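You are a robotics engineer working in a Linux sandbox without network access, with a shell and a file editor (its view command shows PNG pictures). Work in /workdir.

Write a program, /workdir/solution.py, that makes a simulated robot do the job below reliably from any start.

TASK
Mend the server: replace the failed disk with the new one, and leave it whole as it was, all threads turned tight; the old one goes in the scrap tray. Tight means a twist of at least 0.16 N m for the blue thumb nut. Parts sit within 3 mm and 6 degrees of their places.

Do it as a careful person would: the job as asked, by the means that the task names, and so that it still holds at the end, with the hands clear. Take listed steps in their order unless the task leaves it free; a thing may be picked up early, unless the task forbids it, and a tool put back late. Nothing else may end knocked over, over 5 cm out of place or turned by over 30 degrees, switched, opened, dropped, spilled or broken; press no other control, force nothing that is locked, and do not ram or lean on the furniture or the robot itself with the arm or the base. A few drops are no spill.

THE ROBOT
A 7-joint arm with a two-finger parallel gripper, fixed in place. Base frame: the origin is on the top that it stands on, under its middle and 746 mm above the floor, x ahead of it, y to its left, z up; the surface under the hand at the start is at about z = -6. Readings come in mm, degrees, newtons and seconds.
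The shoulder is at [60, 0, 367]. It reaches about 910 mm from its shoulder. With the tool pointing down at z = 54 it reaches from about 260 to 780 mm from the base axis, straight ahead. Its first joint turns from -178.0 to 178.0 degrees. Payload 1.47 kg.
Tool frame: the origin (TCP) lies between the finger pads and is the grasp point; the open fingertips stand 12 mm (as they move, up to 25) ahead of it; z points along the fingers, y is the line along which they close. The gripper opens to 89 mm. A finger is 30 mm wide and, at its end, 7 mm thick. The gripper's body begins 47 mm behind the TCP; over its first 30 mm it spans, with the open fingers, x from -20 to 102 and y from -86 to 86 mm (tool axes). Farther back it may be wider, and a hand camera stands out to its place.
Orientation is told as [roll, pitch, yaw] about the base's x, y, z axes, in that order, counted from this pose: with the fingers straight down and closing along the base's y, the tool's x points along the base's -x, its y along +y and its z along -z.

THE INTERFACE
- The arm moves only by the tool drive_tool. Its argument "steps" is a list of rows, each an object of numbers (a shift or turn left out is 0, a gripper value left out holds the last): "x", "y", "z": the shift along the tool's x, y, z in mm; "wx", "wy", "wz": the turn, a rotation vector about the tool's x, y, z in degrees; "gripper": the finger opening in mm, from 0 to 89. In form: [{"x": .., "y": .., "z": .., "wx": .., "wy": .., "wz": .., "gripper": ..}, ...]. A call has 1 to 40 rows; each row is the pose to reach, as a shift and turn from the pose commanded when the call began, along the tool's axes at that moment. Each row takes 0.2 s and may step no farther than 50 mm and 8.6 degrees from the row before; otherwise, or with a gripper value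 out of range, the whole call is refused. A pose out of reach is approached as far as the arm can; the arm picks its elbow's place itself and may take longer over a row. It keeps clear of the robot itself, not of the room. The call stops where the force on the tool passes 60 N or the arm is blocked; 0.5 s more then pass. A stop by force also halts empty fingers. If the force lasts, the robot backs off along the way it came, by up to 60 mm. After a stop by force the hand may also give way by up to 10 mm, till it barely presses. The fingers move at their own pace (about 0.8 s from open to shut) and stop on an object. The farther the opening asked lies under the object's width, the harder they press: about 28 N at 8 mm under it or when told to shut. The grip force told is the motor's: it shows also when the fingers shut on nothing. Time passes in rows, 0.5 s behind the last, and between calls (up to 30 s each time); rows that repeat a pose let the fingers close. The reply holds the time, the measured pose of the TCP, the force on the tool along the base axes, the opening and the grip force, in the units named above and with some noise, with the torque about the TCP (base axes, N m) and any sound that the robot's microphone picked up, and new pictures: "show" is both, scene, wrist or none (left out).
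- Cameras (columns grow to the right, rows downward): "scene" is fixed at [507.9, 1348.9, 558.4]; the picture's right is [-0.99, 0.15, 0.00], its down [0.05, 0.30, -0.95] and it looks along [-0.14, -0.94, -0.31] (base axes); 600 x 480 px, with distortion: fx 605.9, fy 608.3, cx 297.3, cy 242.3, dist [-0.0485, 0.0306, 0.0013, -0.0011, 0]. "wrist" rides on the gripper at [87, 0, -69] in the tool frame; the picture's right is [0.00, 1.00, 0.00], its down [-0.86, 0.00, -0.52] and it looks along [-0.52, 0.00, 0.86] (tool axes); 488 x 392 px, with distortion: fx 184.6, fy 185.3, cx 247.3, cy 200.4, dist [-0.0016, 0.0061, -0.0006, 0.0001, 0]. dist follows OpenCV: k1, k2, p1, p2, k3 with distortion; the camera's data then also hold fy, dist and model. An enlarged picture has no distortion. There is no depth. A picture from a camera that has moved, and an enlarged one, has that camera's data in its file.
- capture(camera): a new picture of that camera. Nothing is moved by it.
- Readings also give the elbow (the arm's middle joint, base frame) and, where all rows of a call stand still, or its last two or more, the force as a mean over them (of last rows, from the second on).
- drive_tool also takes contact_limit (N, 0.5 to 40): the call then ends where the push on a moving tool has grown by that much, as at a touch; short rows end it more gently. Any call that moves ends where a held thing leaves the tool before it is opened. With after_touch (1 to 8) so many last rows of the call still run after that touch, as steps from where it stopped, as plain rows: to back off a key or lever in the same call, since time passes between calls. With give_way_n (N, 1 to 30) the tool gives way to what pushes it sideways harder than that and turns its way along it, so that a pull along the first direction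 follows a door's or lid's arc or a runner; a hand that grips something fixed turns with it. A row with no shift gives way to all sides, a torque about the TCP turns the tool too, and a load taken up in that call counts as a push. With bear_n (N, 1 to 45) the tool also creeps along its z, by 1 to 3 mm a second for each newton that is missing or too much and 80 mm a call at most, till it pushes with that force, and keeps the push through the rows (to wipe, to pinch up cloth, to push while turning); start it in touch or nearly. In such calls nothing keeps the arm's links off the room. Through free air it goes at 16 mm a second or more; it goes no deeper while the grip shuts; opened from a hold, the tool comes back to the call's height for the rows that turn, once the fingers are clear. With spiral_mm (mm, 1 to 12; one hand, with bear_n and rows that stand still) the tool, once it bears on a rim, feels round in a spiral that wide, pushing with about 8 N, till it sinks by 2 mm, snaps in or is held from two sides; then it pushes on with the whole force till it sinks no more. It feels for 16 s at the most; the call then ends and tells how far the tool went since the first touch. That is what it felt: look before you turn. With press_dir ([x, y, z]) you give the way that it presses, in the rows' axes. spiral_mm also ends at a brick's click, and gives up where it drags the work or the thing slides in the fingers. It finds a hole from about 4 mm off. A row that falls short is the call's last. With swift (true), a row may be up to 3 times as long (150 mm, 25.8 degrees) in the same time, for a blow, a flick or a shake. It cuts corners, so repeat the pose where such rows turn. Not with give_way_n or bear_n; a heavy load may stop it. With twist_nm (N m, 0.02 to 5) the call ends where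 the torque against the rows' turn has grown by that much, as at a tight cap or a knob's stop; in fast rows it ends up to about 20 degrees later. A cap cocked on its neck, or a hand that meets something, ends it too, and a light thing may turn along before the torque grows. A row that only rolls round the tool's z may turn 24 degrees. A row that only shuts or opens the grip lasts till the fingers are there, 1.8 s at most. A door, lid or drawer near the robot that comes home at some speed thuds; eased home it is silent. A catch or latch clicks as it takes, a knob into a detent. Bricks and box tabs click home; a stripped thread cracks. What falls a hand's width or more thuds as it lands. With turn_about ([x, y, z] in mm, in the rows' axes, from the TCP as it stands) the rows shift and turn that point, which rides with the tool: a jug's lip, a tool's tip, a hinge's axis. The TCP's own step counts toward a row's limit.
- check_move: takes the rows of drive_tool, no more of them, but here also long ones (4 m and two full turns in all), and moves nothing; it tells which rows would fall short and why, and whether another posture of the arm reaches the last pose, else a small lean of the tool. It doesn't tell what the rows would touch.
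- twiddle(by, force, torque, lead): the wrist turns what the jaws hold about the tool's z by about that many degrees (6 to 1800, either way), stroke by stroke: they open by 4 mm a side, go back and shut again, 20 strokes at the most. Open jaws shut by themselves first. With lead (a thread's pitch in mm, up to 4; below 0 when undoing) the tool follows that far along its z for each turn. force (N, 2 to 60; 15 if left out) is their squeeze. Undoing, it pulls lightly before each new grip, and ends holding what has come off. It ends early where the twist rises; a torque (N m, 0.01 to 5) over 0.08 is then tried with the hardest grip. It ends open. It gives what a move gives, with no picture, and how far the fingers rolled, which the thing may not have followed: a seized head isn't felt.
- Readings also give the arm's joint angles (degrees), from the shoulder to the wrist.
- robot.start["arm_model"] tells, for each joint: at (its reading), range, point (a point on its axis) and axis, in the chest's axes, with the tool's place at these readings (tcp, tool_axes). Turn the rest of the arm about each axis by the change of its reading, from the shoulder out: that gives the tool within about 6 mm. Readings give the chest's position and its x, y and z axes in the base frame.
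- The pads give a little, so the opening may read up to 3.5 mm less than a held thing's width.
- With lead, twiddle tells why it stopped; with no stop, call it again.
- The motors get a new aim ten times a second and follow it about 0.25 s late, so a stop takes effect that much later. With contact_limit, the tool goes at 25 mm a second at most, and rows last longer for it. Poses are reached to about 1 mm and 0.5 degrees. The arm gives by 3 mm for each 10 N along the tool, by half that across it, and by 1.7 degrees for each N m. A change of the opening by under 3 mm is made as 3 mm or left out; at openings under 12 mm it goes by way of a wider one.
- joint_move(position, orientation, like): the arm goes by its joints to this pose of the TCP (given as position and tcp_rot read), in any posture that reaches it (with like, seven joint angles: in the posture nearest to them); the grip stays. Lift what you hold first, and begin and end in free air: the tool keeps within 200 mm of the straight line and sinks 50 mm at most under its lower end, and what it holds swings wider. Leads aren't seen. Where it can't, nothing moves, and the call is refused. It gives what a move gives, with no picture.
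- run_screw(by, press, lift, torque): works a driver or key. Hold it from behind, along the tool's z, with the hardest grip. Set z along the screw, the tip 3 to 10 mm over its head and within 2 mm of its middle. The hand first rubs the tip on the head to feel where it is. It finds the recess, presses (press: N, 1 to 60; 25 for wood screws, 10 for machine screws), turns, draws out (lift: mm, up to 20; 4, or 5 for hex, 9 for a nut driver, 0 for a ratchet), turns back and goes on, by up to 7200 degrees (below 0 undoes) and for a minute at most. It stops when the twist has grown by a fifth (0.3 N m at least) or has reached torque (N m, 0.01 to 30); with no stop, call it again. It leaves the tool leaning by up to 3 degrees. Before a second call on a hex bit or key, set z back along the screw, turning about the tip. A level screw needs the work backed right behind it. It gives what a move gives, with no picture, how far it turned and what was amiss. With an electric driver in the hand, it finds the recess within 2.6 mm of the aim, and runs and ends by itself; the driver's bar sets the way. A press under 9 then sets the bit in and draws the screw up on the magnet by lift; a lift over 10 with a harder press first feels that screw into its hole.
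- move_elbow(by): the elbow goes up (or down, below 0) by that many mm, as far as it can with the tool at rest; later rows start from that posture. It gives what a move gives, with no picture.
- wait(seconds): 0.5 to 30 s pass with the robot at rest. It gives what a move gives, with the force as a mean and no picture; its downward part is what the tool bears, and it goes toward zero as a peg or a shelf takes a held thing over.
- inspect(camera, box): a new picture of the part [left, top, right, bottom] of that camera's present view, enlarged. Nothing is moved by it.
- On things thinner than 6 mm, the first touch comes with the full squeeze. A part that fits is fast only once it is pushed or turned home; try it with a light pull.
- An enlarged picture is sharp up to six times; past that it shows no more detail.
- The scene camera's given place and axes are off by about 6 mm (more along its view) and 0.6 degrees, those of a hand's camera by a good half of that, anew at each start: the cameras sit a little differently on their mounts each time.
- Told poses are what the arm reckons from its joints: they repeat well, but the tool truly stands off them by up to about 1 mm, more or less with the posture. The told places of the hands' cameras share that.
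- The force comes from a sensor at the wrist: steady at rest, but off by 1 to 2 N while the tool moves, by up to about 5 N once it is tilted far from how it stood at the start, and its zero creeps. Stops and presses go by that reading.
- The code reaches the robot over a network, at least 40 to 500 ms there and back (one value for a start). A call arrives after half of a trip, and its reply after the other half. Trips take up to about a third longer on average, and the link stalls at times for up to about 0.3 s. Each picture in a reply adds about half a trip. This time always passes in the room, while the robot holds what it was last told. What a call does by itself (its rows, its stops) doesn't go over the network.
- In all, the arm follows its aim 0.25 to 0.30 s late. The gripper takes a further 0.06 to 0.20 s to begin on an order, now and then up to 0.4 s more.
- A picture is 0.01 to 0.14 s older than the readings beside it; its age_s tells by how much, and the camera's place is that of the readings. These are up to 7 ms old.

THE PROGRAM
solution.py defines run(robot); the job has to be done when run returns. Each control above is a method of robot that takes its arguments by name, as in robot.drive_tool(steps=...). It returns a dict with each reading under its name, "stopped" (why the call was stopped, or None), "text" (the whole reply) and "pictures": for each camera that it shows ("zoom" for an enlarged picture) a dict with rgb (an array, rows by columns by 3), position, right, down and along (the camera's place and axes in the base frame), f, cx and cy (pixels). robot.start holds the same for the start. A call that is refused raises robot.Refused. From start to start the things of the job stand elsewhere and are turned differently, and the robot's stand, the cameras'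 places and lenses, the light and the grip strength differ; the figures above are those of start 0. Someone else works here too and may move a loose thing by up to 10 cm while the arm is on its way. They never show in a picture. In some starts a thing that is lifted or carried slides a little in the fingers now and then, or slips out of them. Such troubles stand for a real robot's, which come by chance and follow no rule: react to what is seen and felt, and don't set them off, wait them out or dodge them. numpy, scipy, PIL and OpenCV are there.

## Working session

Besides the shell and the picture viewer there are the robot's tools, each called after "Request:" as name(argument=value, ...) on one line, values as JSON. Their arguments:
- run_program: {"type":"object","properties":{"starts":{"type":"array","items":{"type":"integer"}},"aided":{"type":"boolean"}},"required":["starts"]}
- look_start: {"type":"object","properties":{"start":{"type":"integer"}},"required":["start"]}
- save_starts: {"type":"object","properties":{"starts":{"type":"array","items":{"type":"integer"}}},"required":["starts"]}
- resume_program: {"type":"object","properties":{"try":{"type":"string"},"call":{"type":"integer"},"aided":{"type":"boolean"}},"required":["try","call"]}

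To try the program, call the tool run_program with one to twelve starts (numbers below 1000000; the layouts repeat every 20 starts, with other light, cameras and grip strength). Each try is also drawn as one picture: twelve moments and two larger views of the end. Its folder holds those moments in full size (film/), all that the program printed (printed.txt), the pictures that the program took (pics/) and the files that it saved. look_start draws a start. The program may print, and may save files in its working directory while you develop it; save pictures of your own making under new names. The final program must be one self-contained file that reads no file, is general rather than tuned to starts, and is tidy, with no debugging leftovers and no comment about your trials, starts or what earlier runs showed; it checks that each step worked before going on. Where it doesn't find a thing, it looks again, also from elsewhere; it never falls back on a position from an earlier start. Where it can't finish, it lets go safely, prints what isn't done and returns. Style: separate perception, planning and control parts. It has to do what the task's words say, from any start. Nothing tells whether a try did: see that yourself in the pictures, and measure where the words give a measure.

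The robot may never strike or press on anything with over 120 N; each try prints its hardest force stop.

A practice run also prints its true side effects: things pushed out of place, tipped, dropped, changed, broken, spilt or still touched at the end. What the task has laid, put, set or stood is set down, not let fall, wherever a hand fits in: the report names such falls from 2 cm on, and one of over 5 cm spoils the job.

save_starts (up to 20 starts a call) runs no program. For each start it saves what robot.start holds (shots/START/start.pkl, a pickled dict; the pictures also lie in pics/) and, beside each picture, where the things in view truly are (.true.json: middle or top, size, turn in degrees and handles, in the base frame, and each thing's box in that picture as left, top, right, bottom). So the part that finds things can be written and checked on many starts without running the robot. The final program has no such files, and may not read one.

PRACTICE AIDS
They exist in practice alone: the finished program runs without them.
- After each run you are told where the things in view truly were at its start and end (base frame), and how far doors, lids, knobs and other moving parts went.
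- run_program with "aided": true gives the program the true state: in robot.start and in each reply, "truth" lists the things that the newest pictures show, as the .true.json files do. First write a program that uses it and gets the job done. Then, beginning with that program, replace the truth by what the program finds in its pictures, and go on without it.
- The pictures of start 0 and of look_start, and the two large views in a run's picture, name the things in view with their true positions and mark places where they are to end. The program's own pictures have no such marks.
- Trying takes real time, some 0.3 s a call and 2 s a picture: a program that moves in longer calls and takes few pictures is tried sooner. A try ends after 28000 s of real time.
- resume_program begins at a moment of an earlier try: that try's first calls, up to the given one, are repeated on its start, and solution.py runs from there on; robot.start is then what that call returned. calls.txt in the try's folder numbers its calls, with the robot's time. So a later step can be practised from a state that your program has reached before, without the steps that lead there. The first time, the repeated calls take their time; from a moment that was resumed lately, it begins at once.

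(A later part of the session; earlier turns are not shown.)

```bash
cd /workdir && cat src/30_planning.py src/40_control.py
```

```text
# ======================================================================================
# Planning: poses of things in, poses of the tool out
# ======================================================================================

DOWNWARD = pose(rx=180)                      # turns an upright frame into a tool's, and back
WRIST_SWING = 130                            # how far the camera may turn from facing away from the base

# The tool's pose in a part's frame, the width held and the opening that clears it.  A part is
# worked with in a plain grip; the others serve to free it or to turn it upright.
Grip = namedtuple('Grip', 'tool width opening plain')

# The ways in which a part can rest, with the number of quarter turns that right it.
ATTITUDES = ((pose(), 0), (pose(ry=90), 1), (pose(ry=-90), 1), (pose(rx=180), 2), (pose(rx=90), 2), (pose(rx=-90), 2))


class Thing:
    """Something on the bench, and where it was last seen.  A part of the server also has grips,
    a seat in the server's frame, the height over it at which it meets its guides, and the
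    hardest pull (N) that it may take to get it out."""

    def __init__(self, name, shape, grips=(), seat=None, entry=0.0, pull=10):
        self.name, self.shape, self.grips = name, shape, grips
        self.seat, self.entry, self.pull = seat, entry, pull
        self.place = None
        self.mounted, self.lost = seat is not None, False

    def middle(self):
        return carry(self.place, self.shape.middle())


def grips_at(side, tip, width, opening, turns=(0, 180), plain=()):
    """Grips across a frame's y, from the side that its z points to and tilted either way.  The
    fingers reach down to `tip` over the frame.  Untilted, those turned by `plain` are plain."""
    grips = []
    for turn, tilt in product(turns, range(-60, 61, 15)):
        corner = FINGER_WIDTH / 2 * np.sin(np.radians(tilt))
        tool = side @ pose(rz=turn) @ pose(-corner, 0, tip + abs(corner), ry=tilt) @ pose(z=fingertip(width))
        grips.append(Grip(tool @ DOWNWARD, width, opening, tilt == 0 and turn in plain))
    return grips


NUT_TIP, NUT_WIDTH, NUT_OPENING = 2.5, 24.5, 33.0


def nut_grips(turns=range(0, 360, 30)):
    return grips_at(pose(), NUT_TIP, NUT_WIDTH, NUT_OPENING, turns, plain=turns)


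def hood_grips():
    grips = grips_at(pose(), 66, 14, 32, plain=(0, 180))
    for side in (-1, 1):
        grips += grips_at(pose(y=side * 42, rx=180), -24, 2, 22) + grips_at(pose(z=32, rx=side * 90), 20, 64, 76)
    return grips


def fan_grips():
    grips = grips_at(pose(), 2, 48, 60, plain=(0, 180)) + grips_at(pose(z=14, rx=180), 2, 48, 60)
    for side in (-1, 1):
        grips += grips_at(pose(side * 61), 2, 24, 34) + grips_at(pose(side * 61, z=14, rx=180), 2, 24, 34)
        grips += grips_at(pose(z=7, rx=side * 90), 0, 14, 28)
    return grips


def bar_grips():
    grips = grips_at(pose(), 1.8, 24, 36, plain=(0, 180)) + grips_at(pose(z=10, rx=180), 1.2, 24, 36)
    for side in (-1, 1):
        grips += grips_at(pose(side * 55), 1.8, 24, 34) + grips_at(pose(side * 55, z=10, rx=180), 1.2, 24, 34)
        grips += grips_at(pose(z=5, rx=side * 90), -10, 10, 24)
    return grips


def disk_grips(plain=(0, 180)):
    grips = grips_at(pose(), 89, 70, 80, plain=plain)
    for side in (-1, 1):
        grips += grips_at(pose(z=60, ry=side * 90), -2.7, 70, 79) + grips_at(pose(y=side * 22, rz=90), 88, 7, 22)
    return grips


def tool_over(place, height, camera):
    """The tool pointing down a thing's z axis, with its camera side toward a heading."""
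    return place @ pose(z=height, rz=camera - heading(place)) @ DOWNWARD


def outward(place):
    """The heading along a thing's x axis that leads away from the base: easiest for the wrist."""
    away = bearing(place[:2, 3])
    return away + wrap(heading(place) - away, 180)


def lookout(point, height, camera):
    """The tool tilted so that the hand camera looks straight down, near a point."""
    return tool_over(pose(*point), height, camera) @ pose(ry=30)


def within_reach(point, nearest, farthest):
    """A point, moved toward or away from the base as far as needed."""
    reach = np.hypot(*point[:2])
    return np.r_[point[:2] * np.clip(reach, nearest, farthest) / reach, point[2]]


def stations(point, z):
    """Tool poses at a height from which the hand camera sees a point from three sides."""
    for x, y, tilt in ((70, 70, 0), (-150, 50, 30), (-20, -150, 15)):
        at = within_reach(carry(pose(*point[:2], z, rz=bearing(point)), (x, y, 0)), 340, 660)
        yield tool_over(pose(*at), 0, bearing(at)) @ pose(ry=tilt)


def at_rest(shape, attitude):
    """The pose of a shape that rests in an attitude, around the origin."""
    low, high = extent(*shape.bounds(), attitude)
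    return pose(*-(low + high)[:2] / 2, -low[2]) @ attitude


def scatter(shape, last, point, radius, level, tumbles):
    """A great many poses near a point that a shape may have come to from its last one: at rest on
    the level, and if it tumbles, also propped up in any way."""
    random, count = np.random.default_rng(0), 30000
    flat = pose(*point[:2], level) @ poses(random.uniform(-1, 1, (count, 6)) * (radius, radius, 0, 0, 0, 180))
    if not tumbles:
        return flat
    groups = [flat @ at_rest(shape, attitude) for attitude, _ in ATTITUDES]
    for spread in (8, 30, 50, 120):
        shifts = random.uniform(point - radius, point + radius, (count, 3))
        shifts[:, 2] = random.uniform(max(point[2] - radius, level), point[2] + min(radius, 60), count)
        turns = random.normal(0, (spread, spread, spread / 2), (count, 3))
        groups.append(poses(np.c_[shifts, turns]) @ pose(*-carry(last, shape.middle())) @ last)
    return np.concatenate(groups)


def stroke_ends(stud, server):
    """The widest two camera headings between which the wrist can roll over a stud, such that
    the fingers open clear of the hood's handle at both."""
    away = bearing(stud[:2, 3])
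    free = [camera for camera in away + np.arange(-WRIST_SWING, WRIST_SWING + 1)
            if abs(wrap(camera - heading(server), 180)) < 52]
    return free[0], free[-1]


def lying_disk(middle):
    """The four ways in which a disk can lie flat along a frame's x axis, around its origin."""
    return [middle @ pose(rz=way) @ pose(-DISK_HEIGHT / 2, 0, 4, ry=90) @ pose(rz=face)
            for way, face in product((0, 180), repeat=2)]


def extent(low, high, frame):
    """The upright box around a box that is given in a frame."""
    corners = carry(frame, list(product(*zip(low, high))))
    return corners.min(0), corners.max(0)


def apron(mat):
    """Points of the bench along the mat's long side toward the robot, in the mat's frame."""
    side = np.sign(inverse(mat)[1, 3])
    return np.array([(x, side * y, -MAT_HEIGHT) for x in range(-260, 261, 10) for y in range(145, 286, 10)], float)


def backdrop(mat):
    """The space behind the mat, where the leaflet stands, as a shape in the mat's frame."""
    side = -np.sign(inverse(mat)[1, 3])
    return block_shape(*[(0, side * (y + 100), 660, 200, 0, z) for y, z in ((160, 70), (195, 160), (240, 270))])


def boxes_of(bodies):
    """Middles, and half edges as columns, of the solids of (shape, pose) pairs."""
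    solids = [(place, low, high) for shape, place in bodies for low, high, _ in shape.solids]
    return (np.array([carry(place, (low + high) / 2) for place, low, high in solids]),
            np.array([place[:3, :3] * (high - low) / 2 for place, low, high in solids]))


def undersides(bodies):
    """How far down each solid of the bodies reaches."""
    middles, halves = boxes_of(bodies)
    return middles[:, 2] - abs(halves[:, 2]).sum(1)


def clearance(bodies, obstacles, shifts=np.zeros((1, 3))):
    """The least gap between bodies and obstacles, both (shape, pose) pairs, for each shift of the
    bodies.  Two boxes are as far apart as along the axis that separates them best."""
    middles, halves = boxes_of(bodies)
    own = unit(halves.transpose(0, 2, 1))
    room = np.full(len(shifts), 99.0)
    for middle, half in zip(*boxes_of(obstacles)):
        other = np.broadcast_to(unit(half.T), own.shape)
        axes = np.hstack([own, other, unit(np.cross(own[:, :, None], other[:, None]).reshape(-1, 9, 3))])
        apart = abs(axes @ (shifts.T + (middles - middle)[..., None]))
        gaps = apart - (abs(axes @ halves) + abs(axes @ half)).sum(2, keepdims=True)
        room = np.minimum(room, gaps.max(1).min(0))
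    return room


def clears_bench(grip, tool, level):
    """Whether the hand comes from above and stays over a level; the fingertips may just touch."""
    heights = undersides([(hand_shape(grip.opening), tool)]) - level
    return lean(tool @ DOWNWARD) < 72 and heights.min() > -4 and np.delete(heights, (0, 2)).min() > 8


def best_attitude(part, grip):
    """The most nearly upright pose that a grip can set a part down in, and the turns still left."""
    for attitude, turns_left in ATTITUDES:
        place = at_rest(part.shape, attitude)
        if clears_bench(grip, place @ grip.tool, 0):
            return place, turns_left
    return None, None


def grip_choices(part, place, level, away, obstacles=()):
    """The grips that there is room for on a part at a place, those first that get it on best.
    `away` is the camera heading that is easiest for the wrist."""
    ranked = []
    for grip in part.grips:
        tool, hand = place @ grip.tool, hand_shape(grip.opening)
        swing = abs(wrap(heading(tool) - away))
        if swing > WRIST_SWING or not clears_bench(grip, tool, level):
            continue
        rest, turns_left = best_attitude(part, grip)
        room = clearance([(hand, tool), (hand, tool @ pose(z=-50))], obstacles)[0]
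        if rest is not None and room > 1.5 and clearance([(hand, tool)], [(part.shape, place)])[0] > 0.5:
            tilt = max(lean(tool @ DOWNWARD), lean(rest @ grip.tool @ DOWNWARD))
            lever = np.linalg.norm(carry(grip.tool, (0, 0, fingertip(grip.width))) - part.shape.middle())
            effort = 1000 * turns_left + 300 * (not grip.plain) + tilt + lever + swing / 4
            ranked.append((effort - 8 * min(room, 10), grip))
    return [grip for _, grip in sorted(ranked, key=lambda entry: entry[0])]


def parking_pose(part, grip, away):
    """How to set a held part down at the origin, so that the wrist has it easy both now and in
    the next grip.  Gives that pose and that grip."""
    options = []
    for turn in range(0, 360, 90):
        place = pose(rz=away + turn) @ best_attitude(part, grip)[0]
        for later in grip_choices(part, place, 0, away)[:1]:
            swings = [wrap(heading(place @ each.tool) - away) for each in (grip, later)]
            options.append((np.hypot(*swings) + 300 * (not later.plain), place, later))
    return min(options, key=lambda option: option[0])[1:]


def parking_place(part, grip, away, mat, obstacles):
    """A place near the server, on the mat or else beside it, where a held part can be set down and
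    taken up again clear of the obstacles."""
    place, later = parking_pose(part, grip, away)
    bodies = [(part.shape, place)] + [(hand_shape(each.opening), place @ each.tool) for each in (grip, later)]
    wrists = [carry(tool, (0, 0, back)) for (_, tool), back in product(bodies[1:], (0, -200))]
    near, far = extent(*part.shape.bounds(), pose(rz=-heading(mat)) @ place)
    beside = apron(mat)
    for low, high in (mat_shape().bounds(), (beside.min(0), beside.max(0))):
        grid = np.array(list(product(np.arange(low[0], high[0], 8), np.arange(low[1], high[1], 8), high[2:])))
        spots = carry(mat, grid)
        reaches = np.linalg.norm((spots[:, None] + wrists)[..., :2], axis=2)
        inside = np.minimum(high - grid - far, grid + near - low)[:, :2].min(1)
        room = np.min([clearance(bodies, obstacles, spots), inside - 6, reaches.min(1) - 290, 735 - reaches.max(1)], axis=0)
        best = np.argmax(30 * np.minimum(room, 26) - np.linalg.norm(grid, axis=1))
        if room[best] >= 16:
            return pose(*spots[best]) @ place
    raise Trouble(f'there is no room to set the {part.name} down')


def tipping_path(tray, hold, side, last_tilt):
    """Tool poses that stand the held disk's foot on the tray's floor and then lay it back, so
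    that it swivels between the pads.  `hold` is its pose in the tool's frame; the hand ends at
    the tray's end toward the camera (side 1) or at the other (-1)."""
    along = upright(tray) @ pose(rz=90)
    frame = along @ pose(rz=outward(along) - heading(along))
    swivel = np.array([0, 0, 9.0])
    foot = hold[:3, 3] - swivel
    length, askew = np.hypot(foot[0], foot[2]), np.degrees(np.arctan2(foot[0], foot[2]))
    angles = np.arange(28, 76.1, 1.5)
    path = []
    for angle, tilt in zip(angles, np.linspace(angles[0] + side * askew, last_tilt, len(angles))):
        sine, cosine = np.sin(np.radians(angle)), np.cos(np.radians(angle))
        at = (side * (length * sine - DISK_HEIGHT / 2), 0, 4 + 3.5 * sine + length * cosine)
        path.append(frame @ pose(*at, ry=side * tilt) @ DOWNWARD @ pose(*-swivel))
    return path


def glide(start, end, spin, step, eased=True):
    """Poses along the straight line from one tool pose to another, turning by `spin` about the
    vertical on the way."""
    shift = end[:3, 3] - start[:3, 3]
    tilt = offset(start, pose(rz=-spin) @ end)[3:]
    count = max(np.linalg.norm(shift) / step, (abs(spin) + np.linalg.norm(tilt)) / 8, 1e-6)
    count = int(np.ceil(count + (1.5 if eased and count > 0.2 else 0)))
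    pace = np.minimum(np.arange(1, count + 1), np.arange(count, 0, -1)).clip(None, 2.5 if eased else 1)
    path = []
    for share in np.cumsum(pace) / pace.sum():
        between = pose(rz=share * spin) @ start @ pose(0, 0, 0, *share * tilt)
        between[:3, 3] = start[:3, 3] + share * shift
        path.append(between)
    return path


# ======================================================================================
# Control: the arm, the cameras and the job
# ======================================================================================

class Arm:
    """Moves of the tool, each checked against the readings."""

    def __init__(self, robot):
        self.robot = robot
        self.sounds = []
        self.note(robot.start)
        self.aim = self.tool                 # the commanded pose, which rows are counted from

    def note(self, reply):
        self.reply = reply
        self.tool = pose(*reply['position'])
        self.tool[:3, :3] = Rotation.from_euler('xyz', reply['tcp_rot'], degrees=True).as_matrix() * (-1, 1, -1)
        self.opening = reply['grip_width']
        if reply.get('heard'):
            self.sounds.append(str(reply['heard']))

    def push(self):
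        """The force against the fingers' direction."""
        return -np.dot(self.reply['force'], self.tool[:3, 2])

    def twist(self):
        """The torque against tightening."""
        return -np.dot(self.reply['torque'], self.tool[:3, 2])

    def rows(self, path):
        return [dict(zip(('x', 'y', 'z', 'wx', 'wy', 'wz'), offset(self.aim, tool).tolist())) for tool in path]

    def send(self, rows, **limits):
        """Run rows.  True if they ended at the touch or twist that was asked for."""
        self.note(self.robot.drive_tool(steps=rows, **limits))
        self.aim = self.aim @ pose(*(rows[-1].get(key, 0) for key in ('x', 'y', 'z', 'wx', 'wy', 'wz')))
        stopped, miss = self.reply['stopped'], abs(offset(self.aim, self.tool))
        if stopped:
            self.aim = self.tool
            if 'asked' not in stopped.split(';')[0]:
                raise Trouble(stopped.split(';')[0])
        elif miss[:3].max() > 5 + 0.5 * np.linalg.norm(self.reply['force']) or miss[3:].max() > 5:
            self.aim = self.tool
            raise Trouble('the arm fell short of its aim')
        return bool(stopped)

    def follow(self, path, opening=None, **limits):
        """Go through poses, a row for each."""
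        while path:
            turned = np.cumsum([np.linalg.norm(offset(a, b)[3:]) for a, b in zip([self.aim] + path, path[:40])])
            count = max(1, int((turned < 172).sum()))
            rows = self.rows(path[:count])
            if opening is not None:
                rows[0]['gripper'] = opening
            if self.send(rows, **limits):
                return True
            path = path[count:]
        return False

    def route(self, stops, step, eased=True):
        """Poses by way of these stops, along which the wrist never turns through its limit."""
        path, start, wrist = [], self.aim, -self.reply['joint angles'][6]
        wrist += wrap(heading(start) - bearing(start[:2, 3]) - wrist)
        for end in stops:
            swing = wrap(bearing(end[:2, 3]) - bearing(start[:2, 3]))
            spin = wrap(heading(end) - heading(start))
            if abs(spin) > 5:
                spin = wrap(wrist + spin - swing) - wrist + swing
            path += glide(start, end, spin, step, eased)
            start, wrist = end, wrist + spin - swing
        return path

    def move(self, *stops, step=40, opening=None):
        self.follow(self.route(stops, step), opening)

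    def feel(self, target, limit, step=5):
        """Go straight toward a pose.  True if a touch of this many newtons ended the move."""
        return self.follow(self.route([target], step, eased=False), contact_limit=limit)

    def trim(self, within=0.5):
        """Take out what the tool still misses of its aim."""
        target = self.aim
        for _ in range(3):
            miss = offset(self.tool, target)
            if np.hypot(*miss[:2]) < within and abs(miss[2]) < 2 * within and abs(miss[3:]).max() < within:
                break
            self.follow([self.aim @ pose(*0.7 * miss)])
            self.aim = target

    def wiggle(self, radius, force):
        """Bear down and circle a little, which helps a part over a lip."""
        shares = np.linspace(0, 1, 21)[1:]
        circle = radius * np.sin(np.pi * shares) * np.exp(6j * np.pi * shares)
        rows = [{'x': point.real, 'y': point.imag, 'wz': 0.5 * np.sin(10 * np.pi * share)}
                for point, share in zip(circle, shares)]
        self.note(self.robot.drive_tool(steps=rows, bear_n=force))
        self.aim = self.tool

    def twisted(self):
        """Whether the elbow has drifted far to one side."""
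        joints = self.reply['joint angles']
        return abs(joints[2]) > 30 or abs(joints[4]) > 25

    def untwist(self):
        """Bring the elbow back over the line from the shoulder to the hand."""
        away = bearing(self.tool[:2, 3])
        like = [away, 0, 0, 110, 0, 70, wrap(away - heading(self.tool))]
        self.note(self.robot.joint_move(position=self.reply['position'], orientation=self.reply['tcp_rot'],
                                        like=[float(angle) for angle in like]))
        self.aim = self.tool

    def reaches(self, path):
        return 'every row is in reach' in self.robot.check_move(steps=self.rows(path))['text']

    def open(self, opening):
        self.send([{'gripper': opening}])

    def shut(self, width):
        """Grip something of this width."""
        self.send([{'gripper': width - 12 if width >= 24 else 0}])
        self.check_width(width)

    def holds(self, width):
        return abs(self.opening - width + 0.5) <= 3.5

    def check_width(self, width):
        if not self.holds(width):
            raise Trouble(f'the fingers are {self.opening:.0f} mm apart, not {width:.0f}')

    @staticmethod
    def roll_rows(angle, step, sink=0.0, depth=0.0):
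        """Rows that roll the tool about its z (clockwise from above) while it sinks from a depth."""
        count = int(np.ceil(abs(angle) / step))
        return [{'wz': angle * k / count, 'z': depth + sink * k / count} for k in range(1, count + 1)]


class Cameras:
    """Undistorted pictures, enlarged to what matters."""

    def __init__(self, robot, arm):
        self.robot, self.arm = robot, arm
        self.wide = View(robot.start['pictures']['wrist'])
        self.on_tool = inverse(arm.tool) @ self.wide.told
        self.mount = np.eye(4)

    def enlarge(self, camera, box):
        return self.robot.inspect(camera=camera, box=[int(edge) for edge in box])['pictures']['zoom']

    def scene(self):
        height, width = self.robot.start['pictures']['scene']['rgb'].shape[:2]
        return View(self.enlarge('scene', (0, 0, width - 1, height - 1)))

    def wrist(self, points=None, screens=()):
        """The hand camera's view of these points, or its whole view."""
        size = np.array(self.wide.rgb.shape[1::-1]) - 1.0
        low, high = 0 * size, size
        if points is not None:
            self.wide.camera = self.arm.tool @ self.on_tool @ self.mount
            pixels = self.wide.project(points).clip(0, size)
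            low, high = pixels.min(0), pixels.max(0)
        span = size * max(((high - low) / size).max(), 1 / 6)
        corner = ((low + high - span) / 2).clip(0, size - span)
        view = View(self.enlarge('wrist', np.r_[corner, corner + span]), self.mount, screens)
        view.screens.append((hand_shape(self.arm.opening), self.tool_of(view)))
        return view

    def tool_of(self, view):
        return view.told @ inverse(self.on_tool)
```

```bash
cd /workdir && sed -n 1,330p src/50_job.py
```

```text
PITCH, THREAD_TURNS = 1.0, 6.0
SNUG, TIGHT = 0.18, 0.26                     # N m: where a nut has met the hood, and tight with a margin
HEADROOM = 188                               # over the mat, above everything that stands on it


class Job:
    """The steps of the repair.  Each looks before it acts and checks what it did."""

    def __init__(self, robot):
        self.robot = robot
        self.arm = Arm(robot)
        self.cameras = Cameras(robot, self.arm)
        self.server = Thing('server', case_shape())
        self.mat = Thing('mat', mat_shape())
        self.tray = Thing('scrap tray', tray_shape())
        self.nuts = [Thing(f'{which} thumb nut', nut_shape(), Grip(26.5, 24.5, 33, 6), pose(x, 0, NUT_SEAT), 12)
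                     for which, x in zip(('first', 'second'), STUDS)]
        self.hood = Thing('hood', hood_shape(), Grip(90, 14, 32, 10), pose(z=HOOD_SEAT), 14)
        self.fan = Thing('fan deck', fan_shape(), Grip(25, 48, 60, 10), pose(z=FAN_SEAT), 28)
        self.bar = Thing('clamp bar', bar_shape(), Grip(25.8, 24, 36, 10), pose(z=BAR_SEAT), 38)
        self.old = Thing('failed disk', disk_shape('red', (1, 0, 0)), Grip(107, 70, 80, 40), entry=70)
        self.new = Thing('new disk', disk_shape('deep green', (0, 1, 0)), Grip(107, 70, 80, 40), entry=70)
        self.covers, self.disks = [self.hood, self.fan, self.bar], [self.old, self.new]
        self.good, self.clutter = [], []
        self.held, self.hold = None, None    # the part in the hand, and its pose in the tool's frame
        self.in_work, self.origin = None, None       # the part last taken, and where from

    # ---- What is where ----

    def parts(self):
        return self.covers + self.disks + self.nuts + self.good

    def things(self):
        return [thing for thing in [self.server, self.tray] + self.parts() if thing.place is not None]

    def level(self):
        """The height of the mat's top."""
        known = [thing.place[2, 3] for thing in (self.mat, self.server) if thing.place is not None]
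        return known[0] if known else 0.0

    def ground(self, place):
        """The upright pose under a place, on the mat or on the bench beside it."""
        beside = (abs(offset(self.mat.place, place)[:2]) > self.mat.shape.bounds()[1][:2]).any()
        return pose(*place[:2, 3], self.level() - MAT_HEIGHT * beside, rz=heading(place))

    def seat_of(self, part):
        return self.server.place @ part.seat

    def over_server(self, part):
        return part in self.parts() and (abs(offset(self.server.place, part.place)[:2]) < (85, 55)).all()

    def is_seated(self, part):
        """Whether a part is in its seat, or a nut on its thread."""
        if part.seat is None:
            return False
        miss = inverse(self.seat_of(part)) @ part.place
        rise, turn = (PITCH * THREAD_TURNS, 0) if part in self.nuts else (0, wrap(heading(miss), 180))
        return np.hypot(*miss[:2, 3]) < 2.5 and -2.5 < miss[2, 3] < rise + 2.5 and max(lean(miss), abs(turn)) < 4

    def note(self, thing, place):
        """A thing is here; the server's mounted parts have gone along with it."""
        thing.place = place
        for part in self.parts() if thing is self.server else ():
            if part.mounted:
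                part.place = place @ part.seat

    def view_of(self, shape, places, margin):
        """A picture of the space around a shape's edges, at these places."""
        if self.held:
            self.held.place = self.arm.tool @ self.hold
        points = np.vstack([carry(place, shape.edges[:, :3]) + (x, y, 0)
                            for place, x, y in product(places, (-margin, margin), (-margin, margin))])
        return self.cameras.wrist(points, [(thing.shape, thing.place) for thing in self.things()])

    def sight(self, thing, guesses=None, slack=RESTING, radius=8, turn=6):
        """Look for a thing near its place or near guesses, from where the hand is.  True if found."""
        closed = thing is self.server and self.hood.mounted
        shape, shift = (self.hood.shape, self.hood.seat) if closed else (thing.shape, np.eye(4))
        guesses = [guess @ shift for guess in guesses or [thing.place]]
        view = self.view_of(shape, guesses, max(radius, 8))
        if thing in self.nuts:               # screen off its twin
            view.screens += [(nut.shape, nut.place @ np.diag([1.7, 1.7, 1.7, 1])) for nut in self.nuts]
        fit = locate_among(view, shape, guesses, slack, radius, turn)
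        if fit.support >= FOUND:
            self.note(thing, fit.pose @ inverse(shift))
        return fit.support >= FOUND

    def sight_mounted(self, part):
        """Look for a part in its seat, or for a nut along its stud."""
        seat = self.seat_of(part)
        if part in self.nuts:
            return self.sight(part, [seat @ pose(z=rise) for rise in (0, 2, 4, 6)], ON_STUD, radius=0)
        return self.sight(part, [seat])

    def blocks(self, but):
        """The boxes that all other things take up, in the mat's frame."""
        return ([extent(*thing.shape.bounds(), inverse(self.mat.place) @ thing.place)
                 for thing in self.things() if thing is not but]
                + [(point - (5, 5, 0), point + (5, 5, 100)) for point in self.clutter])

    def camera_for(self, thing):
        """The camera's heading for looking at a thing and gripping it."""
        if thing in self.covers:
            return heading(thing.place)
        if thing.shape.period:
            return outward(thing.place)
        cameras = heading(self.server.place) + np.array([0, 30, -30, 60, -60, 90, -90])
        if thing.mounted:
            return cameras[0]
        tools = [inverse(self.mat.place) @ tool_over(thing.place, thing.grip.height, camera) for camera in cameras]
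        room = [clearance(hand_boxes(tool, thing.grip.opening), self.blocks(thing))[0] for tool in tools]
        return cameras[np.argmax(np.minimum(room, 10))]

    def find(self, thing):
        """Go over a thing and measure its place; look further if it has been moved."""
        if thing.mounted:
            self.find(self.server)
            if thing is self.hood or self.sight_mounted(thing):
                return
        for _ in range(3):
            top = extent(*thing.shape.bounds(), thing.place)[1][2]
            height = max(top + 85, self.ceiling()) - thing.place[2, 3]
            opening = thing.grip.opening if thing.grip and not self.held else None
            self.travel(tool_over(upright(thing.place), height, self.camera_for(thing)), opening)
            if self.sight(thing):
                return
            self.hunt(thing)
        raise Trouble(f'the {thing.name} cannot be made out')

    def resting_places(self, thing):
        """Where a thing may have got to: guesses, their slack, and how far off and turned it may be."""
        if thing.seat is not None and self.over_server(thing):
            seat = self.seat_of(thing)
            yield [seat], RESTING, 110, 40
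            yield [seat @ pose(z=rise, ry=tilt) for rise, tilt in
                   product(np.arange(thing.entry, 0, -7), (-6, 0, 6))], LOOSE, 16, 8
        yield [self.ground(thing.place)], RESTING, 120, 90

    def hunt(self, thing):
        """Search for a thing that is not where it was, from higher up and from three sides."""
        point, camera = self.ground(thing.place)[:3, 3], outward(thing.place)
        for swing, widen in ((0, 1), (60, 1), (-60, 2.5)):
            self.travel(lookout(point, self.ceiling() - self.level() + 100, camera + swing))
            for guesses, slack, radius, turn in self.resting_places(thing):
                if self.sight(thing, guesses, slack, widen * radius, turn):
                    if slack is RESTING and lean(thing.place) < 1 and not self.over_server(thing):
                        self.note(thing, self.ground(thing.place))
                    thing.mounted = self.is_seated(thing)
                    return self.straighten()
        raise Trouble(f'the {thing.name} is not to be seen')

    # ---- Getting to know the bench ----

    def vantage_points(self):
        """Where to look for the server: where the scene camera suggests, then all round."""
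        for guess in spot_server(self.cameras.scene())[:2]:
            yield guess[:3, 3]
        first = bearing(self.robot.start['position'])
        for turn in (0, 25, -25):
            yield carry(pose(rz=first + turn), (450, 0, 0))

    def find_server(self):
        """Find the closed server, and learn from its hood how the hand camera sits."""
        for point in self.vantage_points():
            self.travel(lookout(point, 340, bearing(point)), opening=89)
            for guess in spot_server(self.cameras.wrist())[:2]:
                fit = locate_hood(self.view_of(self.hood.shape, [guess @ self.hood.seat], 25), guess)
                if fit.support >= FOUND:
                    return self.calibrate_on(fit.pose)
        raise Trouble('the server is not to be seen')

    def calibrate_on(self, hood):
        views, places = [], []
        away = bearing(hood[:2, 3])
        for camera, tilt, height in ((away - 95, 20, 185), (away - 5, 0, 160), (away + 85, 0, 160),
                                     (outward(hood), 30, 230)):
            self.travel(tool_over(upright(hood), height, camera) @ pose(ry=tilt))
            views.append(self.view_of(self.hood.shape, [hood], 18))
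            fit = locate_hood(views[-1], upright(hood) @ inverse(self.hood.seat))
            if fit.support < FOUND:
                raise Trouble('the hood was lost from sight')
            places.append(fit.pose)
        mount, hood, left = calibrate(views, self.hood.shape, places)
        if left > 0.3:
            raise Trouble('the views of the hood disagree')
        self.cameras.mount = mount
        top = carry(hood, (0, 0, NUT_SEAT - HOOD_SEAT))
        self.note(self.server, pose(*top, rz=outward(hood)) @ pose(z=-NUT_SEAT))

    def survey(self):
        """Find the mat, the scrap tray and the new disk."""
        server = self.server.place
        for turn in (0, 60, -60):
            self.travel(lookout(carry(server, (-70, 0, 0)), 314, heading(server) + turn), opening=89)
            view = self.view_of(self.mat.shape, [server], 120)
            for thing, radius, turning in ((self.mat, 120, 6), (self.tray, 360, 40), (self.new, 300, 6)):
                if thing.place is None:
                    fit = locate(view, thing.shape, server, RESTING, radius, turning)
                    if fit.support >= 0.5:
                        thing.place = pose(*fit.pose[:2, 3], server[2, 3], rz=heading(fit.pose))
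            if all(thing.place is not None for thing in (self.mat, self.tray, self.new)):
                beside = apron(self.mat.place)
                self.clutter = list(beside[clutter(view, carry(self.mat.place, beside))])
                return
        raise Trouble('the mat, the scrap tray or the new disk is not to be seen')

    # ---- Handling ----

    def ceiling(self):
        """The TCP's height at which the hand and its load pass over everything."""
        return self.level() + HEADROOM + (max(self.hold[2, 3], 24) if self.held else 24)

    def travel(self, target, opening=None):
        """Go to a pose by way of free air."""
        here, ceiling = self.arm.aim, self.ceiling()
        step = offset(here, target)
        if abs(step).max() < 1 and (opening is None or abs(opening - self.arm.opening) < 3):
            return
        stops = [target]
        if np.hypot(*(target - here)[:2, 3]) > 10 or np.linalg.norm(step[3:]) > 10:
            if here[2, 3] < ceiling - 3:
                self.arm.move(raised(here, ceiling - here[2, 3]), step=30)
            if target[2, 3] < ceiling - 3:
                stops.insert(0, raised(target, ceiling - target[2, 3]))
        self.arm.move(*stops, step=30 if self.held else 45, opening=opening)

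    def straighten(self):
        """Give the arm its natural posture again, in free air and with an empty hand."""
        if self.arm.twisted() and not self.held:
            point = (self.arm.aim if self.server.place is None else self.server.place)[:2, 3]
            self.travel(tool_over(pose(*point), max(self.ceiling() + 70, self.arm.aim[2, 3]), bearing(point)))
            self.arm.untwist()

    def stays(self, thing):
        """Look again whether a thing is still where it was just seen."""
        before = thing.place
        return self.sight(thing) and np.hypot(*(thing.place - before)[:2, 3]) < 2

    def reach_for(self, part, camera=None):
        """Put the open fingers round a part, after a last look from close by."""
        for _ in range(4):
            self.find(part)
            way = self.camera_for(part) if camera is None else camera
            above = part.shape.bounds()[1][2] + fingertip(part.grip.opening)
            self.travel(tool_over(part.place, above + 35, way), part.grip.opening)
            if not self.sight(part):
                continue
            self.arm.move(tool_over(part.place, above + 8, way))
            self.arm.trim()
            if self.stays(part):
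                tool = tool_over(part.place, part.grip.height, way)
                if self.arm.feel(tool, 5, step=3) and offset(self.arm.tool, tool)[2] > 2:
                    raise Trouble(f'the fingers met something on their way to the {part.name}')
                return
        raise Trouble(f'the {part.name} does not stay in its place')

    def grasp(self, part):
        self.arm.shut(part.grip.width)
        if not part.shape.period:
            part.place = part.place @ pose(rz=heading(self.arm.tool) - heading(part.place))
        self.held, self.hold = part, inverse(self.arm.tool) @ part.place
        self.in_work, self.origin = part, part.place

    def lift(self):
        """Draw the held part straight up, out of whatever guides it."""
        part, arm = self.held, self.arm
        part.place = arm.tool @ self.hold
        clear = self.level() + (STUD_TOP + 12 if self.over_server(part) else 40) - part.place[2, 3]
        start, mounted, part.mounted = arm.aim, part.mounted, False
        if arm.feel(start @ pose(z=-10), part.grip.pull, step=2.5) or arm.feel(start @ pose(z=-max(clear, 20)), 10):
            arm.move(start, step=5)
            self.let_go()
            part.mounted = mounted
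            raise Trouble(f'the {part.name} is stuck')
        self.check_hold()

    def check_hold(self):
        """See that the part is still in the hand, and how it sits there now."""
        part = self.held
        self.arm.check_width(part.grip.width)
        view = self.view_of(part.shape, [self.arm.tool @ self.hold], 9)
        tool = self.cameras.tool_of(view)
        fit = locate_held(view, part.shape, tool @ self.hold, tool)
        if fit.support < 0.55:
            raise Trouble(f'the {part.name} cannot be made out in the hand')
        part.place, self.hold = fit.pose, inverse(tool) @ fit.pose

    def pick_up(self, part):
        if self.held is not part:
            self.reach_for(part)
            self.grasp(part)
            self.lift()

    def tool_for(self, place):
        """The tool's pose that brings the held part to a place."""
        return place @ inverse(self.hold)

    def height_over(self, place):
        """How far the held part is over a place."""
        return offset(place, self.arm.tool @ self.hold)[2]

    def let_go(self):
        """Open the fingers and draw them up, clear of the part."""
        part, self.held = self.held, None
        part.place = self.arm.tool @ self.hold
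        self.arm.open(part.grip.opening)
        self.arm.feel(self.arm.aim @ pose(z=-25), 8)
        self.arm.move(self.arm.aim @ pose(z=-35))

    def park(self):
        """Set the held part down on a free piece of the mat."""
        part = self.held
        spot = parking_place(part, heading(self.server.place), self.mat.place, self.blocks(part))
        self.travel(self.tool_for(raised(spot, 45)))
        self.check_hold()
        if self.arm.feel(self.tool_for(raised(spot, 5)), 5):
            self.clutter.append(offset(self.mat.place, spot)[:3])
            raise Trouble(f'something is in the way of the {part.name}')
        if not self.arm.feel(self.tool_for(raised(spot, -10)), 4, step=1.5):
            raise Trouble(f'the {part.name} did not meet the mat')
        self.let_go()
        part.place = self.ground(part.place)
        if not self.sight(part):
            self.find(part)

    def put_away(self):
        """Set the held part down by touch alone: a disk where it came from, else on a free spot."""
        part, spot = self.held, self.origin
        if part not in self.disks:
            spot = parking_place(part, heading(self.server.place), self.mat.place, self.blocks(part))
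```

```bash
cd /workdir && sed -n 330,640p src/50_job.py
```

```text
            spot = parking_place(part, heading(self.server.place), self.mat.place, self.blocks(part))
        tool = self.tool_for(spot)
        self.travel(raised(tool, self.ceiling() - tool[2, 3]))
        self.arm.feel(raised(tool, -10), 4, step=3)
        self.let_go()

    def lower_into(self, seat, rest=0.0):
        """Lower the held part onto its studs or into its slot, till it rests this far over its seat."""
        part, arm = self.held, self.arm
        clear = self.level() + STUD_TOP + 15 - seat[2, 3]
        self.travel(self.tool_for(seat @ pose(z=clear)))
        self.check_hold()
        arm.move(self.tool_for(seat @ pose(z=clear - 8)))
        for x, y in ((0, 0), (0, 0), (2, 0), (-2, 0), (0, 2), (0, -2)):
            if arm.feel(self.tool_for(seat @ pose(x, y, part.entry + 4)), 6):
                raise Trouble(f'the {part.name} met something over its seat')
            arm.trim()
            if self.sink(seat @ pose(x, y), max(part.entry - 5, rest + 2), step=1.2) \
                    and self.sink(seat, rest + 6, step=3) and self.sink(seat, rest + 1.5, step=1.5, beyond=6):
                if self.height_over(seat) < rest - 3:
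                    raise Trouble(f'the {part.name} did not meet its seat')
                return
            arm.feel(arm.aim @ pose(z=self.height_over(seat) - part.entry - 8), 8)
            self.check_hold()
        raise Trouble(f'the {part.name} does not go down to its seat')

    def sink(self, seat, height, step, beyond=0.0):
        """Lower the held part to a height over a seat, and wiggle it past what catches it.  True
        if it got there.  It may go on beyond that height until it touches."""
        for _ in range(3):
            if self.height_over(seat) < height or not self.arm.feel(self.tool_for(seat @ pose(z=height - beyond)), 5, step):
                return True
            if self.height_over(seat) >= height:
                self.arm.wiggle(1.5, 4)
        return self.height_over(seat) < height

    def check_seated(self, part):
        """See that a part sits in its place."""
        if part is not self.hood:
            self.find(self.server)
        part.mounted = self.sight_mounted(part) and self.is_seated(part)
        if not part.mounted:
            raise Trouble(f'the {part.name} does not sit in its place')

    def take_off(self, part):
        if self.held or self.over_server(part):
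            self.pick_up(part)
            self.park()

    def put_back(self, part):
        if not part.mounted:
            self.find(self.server)
            self.pick_up(part)
            self.lower_into(self.seat_of(part))
            self.let_go()
        self.check_seated(part)

    # ---- The thumb nuts ----

    def roll_back(self, nut, grip, angle):
        """Let go of a nut, roll back above the hood's handle, and come down to a new grip."""
        arm = self.arm
        rise = max(0.0, 38 - offset(self.seat_of(nut), arm.aim)[2])
        rows = [{'gripper': nut.grip.opening}, {'z': -rise}] + arm.roll_rows(angle, 24, depth=-rise)
        x, y, z = offset(arm.aim, grip)[:3].tolist()
        arm.send(rows + [{'x': x, 'y': y, 'z': -rise, 'wz': angle}, {'x': x, 'y': y, 'z': z, 'wz': angle}])
        arm.aim = grip
        arm.trim(0.7)

    def turns_undone(self, nut):
        return offset(self.seat_of(nut), nut.place)[2] / PITCH

    def undo(self, nut):
        """Take a nut off its stud and set it aside."""
        if nut.mounted:
            self.run_up(nut)
            self.grasp(nut)
            self.lift()
        self.take_off(nut)

    def run_up(self, nut):
        """Turn a nut, stroke by stroke, until it follows a light pull."""
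        arm = self.arm
        first, last = stroke_ends(self.seat_of(nut), self.server.place)
        stroke = (last - first) / 360
        self.reach_for(nut, first)
        turns = self.turns_undone(nut)
        seat = nut.place @ pose(z=-PITCH * turns)
        while turns < 2 * THREAD_TURNS:
            arm.send([{'gripper': nut.grip.width - 12}] + arm.roll_rows(first - last, 24, -PITCH * stroke))
            arm.check_width(nut.grip.width)
            turns += stroke
            nut.place = seat @ pose(z=PITCH * min(turns, THREAD_TURNS))
            if turns > THREAD_TURNS + 0.2 and not arm.feel(arm.aim @ pose(z=-4), 3.5, step=0.5):
                nut.place = nut.place @ pose(z=4)
                return
            self.roll_back(nut, tool_over(nut.place, nut.grip.height, first), last - first)
        raise Trouble(f'the {nut.name} does not come off')

    def find_stud(self, nut):
        """The nut's seat, measured on its stud."""
        self.find(self.server)
        shape, seat = stud_shape(), self.seat_of(nut)
        foot = seat @ pose(z=-NUT_SEAT)
        self.travel(tool_over(seat, 70, outward(seat)) @ pose(-25))
        view = self.view_of(shape, [foot], 12)
        view.screens = []
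        fit = locate(view, shape, foot, (2, 2, 0.05, 0.01, 0.01, 0.01), 3)
        if fit.support < 0.55:
            raise Trouble(f'the stud of the {nut.name} cannot be made out')
        return fit.pose @ pose(z=NUT_SEAT, rz=outward(seat) - heading(fit.pose))

    def screw_on(self, nut):
        if not nut.mounted:
            seat = self.find_stud(nut)
            self.pick_up(nut)
            self.lower_into(seat, rest=PITCH * THREAD_TURNS)
            self.let_go()
            self.check_seated(nut)
        tight = self.run_down(nut)
        self.arm.open(nut.grip.opening)
        self.check_seated(nut)
        if self.turns_undone(nut) > 2:
            self.undo(nut)
            raise Trouble(f'the {nut.name} did not go down its thread')
        if not tight:
            raise Trouble(f'the {nut.name} does not get tight')

    def run_down(self, nut):
        """Turn a nut down, stroke by stroke.  True once it is tight."""
        arm = self.arm
        first, last = stroke_ends(self.seat_of(nut), self.server.place)
        self.reach_for(nut, last)
        turns = self.turns_undone(nut)
        seat = nut.place @ pose(z=-PITCH * turns)
        snug = turns < 1
        while turns > -THREAD_TURNS / 2:
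            if not snug:
                arm.shut(nut.grip.width)
                snug = arm.send(arm.roll_rows(last - first, 12, PITCH * (last - first) / 360), twist_nm=SNUG)
            elif self.tighten(nut):
                return True
            else:
                snug = False
            turned = wrap(last - heading(arm.aim) - 120) + 120
            turns -= turned / 360
            self.roll_back(nut, tool_over(seat, nut.grip.height + PITCH * max(turns, 0), last), -turned)
        return False

    def tighten(self, nut):
        """Turn a snug nut on in small steps.  True once enough twist has been measured twice."""
        arm = self.arm
        idle = []
        for _ in range(3):
            arm.note(self.robot.wait(seconds=0.5))
            idle.append(arm.twist())
        arm.shut(nut.grip.width)
        enough = 0
        for _ in range(12):
            arm.send([{'wz': 3 if enough else 6}])
            enough += arm.twist() - np.mean(idle) >= TIGHT
            if enough == 2:
                return True
        return False

    # ---- The disks ----

    def find_failed_disk(self):
        self.find(self.server)
        slots = failed_slots(self.view_of(self.server.shape, [self.server.place], 5), self.server.place)
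        if len(slots) != 1:
            raise Trouble(f'{len(slots)} disks are marked as failed')
        self.good = [Thing('good disk', disk_shape('grey'), seat=pose(x, 0, DISK_SEAT)) for x in SLOTS if x != slots[0]]
        self.old.seat = self.new.seat = pose(slots[0], 0, DISK_SEAT)
        self.old.mounted = True
        self.note(self.server, self.server.place)

    def is_scrapped(self):
        """Look whether the failed disk lies in the tray."""
        self.find(self.tray)
        return not (self.held or self.old.mounted) and self.sight(
            self.old, lying_disk(self.tray.place @ pose(z=3.5, rz=90)), LOOSE, 20, 20)

    def scrap(self):
        """Pull the failed disk and lay it flat in the tray."""
        arm = self.arm
        if self.is_scrapped():
            return
        self.pick_up(self.old)
        if self.over_server(self.old):       # the new disk has to face the same way
            self.new.seat = self.old.seat @ pose(rz=180 * round(offset(self.server.place, self.old.place)[5] / 180))
        for last_tilt, side in product((8, 20, 30), (-1, 1) if np.hypot(*self.tray.place[:2, 3]) > 500 else (1, -1)):
            path = tipping_path(self.tray.place, self.hold, side, last_tilt)
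            if arm.reaches([raised(path[0], 190), path[0], path[len(path) // 2], path[-1]]):
                break
        else:
            raise Trouble('the scrap tray is out of reach')
        self.travel(raised(path[0], 120))
        self.check_hold()
        if not self.sight(self.tray):
            raise Trouble('the scrap tray has been moved')
        path = tipping_path(self.tray.place, self.hold, side, last_tilt)
        arm.move(raised(path[0], 60), step=20)
        if arm.feel(raised(path[0], 6), 5) or not arm.feel(raised(path[0], -10), 2.5, step=1.5):
            raise Trouble("the failed disk did not meet the tray's floor")
        if arm.follow(path[3:], contact_limit=18):
            raise Trouble('the failed disk does not lie back')
        self.held = self.in_work = None
        arm.open(76)
        arm.feel(raised(arm.aim, 40), 6)
        self.old.place = lying_disk(self.tray.place @ pose(z=3.5, rz=90))[0]
        if not self.is_scrapped():
            print('The failed disk was laid in the tray, but cannot be made out there.')

    def fit_new_disk(self):
        arm = self.arm
        self.find(self.server)
        self.pick_up(self.new)
        arm.sounds.clear()
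        seat = self.seat_of(self.new)
        self.lower_into(seat, rest=1.4)
        idle = arm.push()
        for _ in range(14):
            if arm.sounds or arm.push() - idle > 44:
                break
            arm.send([{'z': 1.5}])
        arm.move(arm.tool)
        if not arm.sounds and self.height_over(seat) > 1:
            raise Trouble('the new disk does not snap home')
        self.let_go()
        self.check_seated(self.new)

    # ---- The whole job ----

    def recover(self):
        """After a trouble, get the hand into free air and the part in work to where it is safe."""
        arm, part = self.arm, self.in_work
        arm.note(self.robot.wait(seconds=1))
        if self.held and not arm.holds(part.grip.width):
            self.held, part.place = None, arm.tool @ self.hold
        if not self.held:
            arm.open(min(arm.opening + 8, 89))
            arm.feel(arm.aim @ pose(z=-30), 10)
        elif not self.goes_well(self.lift) and self.held:
            self.put_away()
        if part and not (self.held or part.mounted):
            self.retrieve(part)
        if self.held and part not in self.disks:
            self.park()

    def retrieve(self, part):
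        """Find a part that has got away, and take it up if it lies loose on the server."""
        part.place = self.seat_of(part) if self.over_server(part) else self.ground(part.place)
        self.find(part)
        part.mounted = self.is_seated(part)
        if self.over_server(part) and not part.mounted:
            self.pick_up(part)

    def attempt(self, step, *arguments):
        """Do a step, and try again after a trouble.  True once it is done."""
        self.in_work = None
        for _ in range(5):
            self.goes_well(self.straighten)
            if self.goes_well(step, *arguments):
                return True
            any(self.goes_well(self.recover) for _ in range(2))
        return False

    def goes_well(self, step, *arguments):
        try:
            step(*arguments)
        except (Trouble, self.robot.Refused) as trouble:
            print(f'Trouble: {trouble}.')
            return False
        return True

    def withdraw(self):
        """Set down what is still in the hand, and lift the hand clear."""
        if self.held:
            self.put_away()
        self.arm.move(raised(self.arm.aim, max(self.ceiling() + 80 - self.arm.aim[2, 3], 0)))

    def steps(self):
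        return ([('find the server', self.find_server), ('look over the bench', self.survey)]
                + [(f'undo the {nut.name}', self.undo, nut) for nut in self.nuts]
                + [(f'take off the {part.name}', self.take_off, part) for part in self.covers]
                + [('find the failed disk', self.find_failed_disk), ('scrap the failed disk', self.scrap),
                   ('fit the new disk', self.fit_new_disk)]
                + [(f'put back the {part.name}', self.put_back, part) for part in self.covers[::-1]]
                + [(f'tighten the {nut.name}', self.screw_on, nut) for nut in self.nuts[::-1]]
                + [(f'check that the {self.nuts[1].name} is still tight', self.screw_on, self.nuts[1])])


def run(robot):
    job = Job(robot)
    steps = job.steps()
    while steps and job.attempt(*steps[0][1:]):
        steps.pop(0)
    job.goes_well(job.withdraw)
    print('Not done: ' + '; '.join(step[0] for step in steps) + '.' if steps else 'The server is mended.')
```

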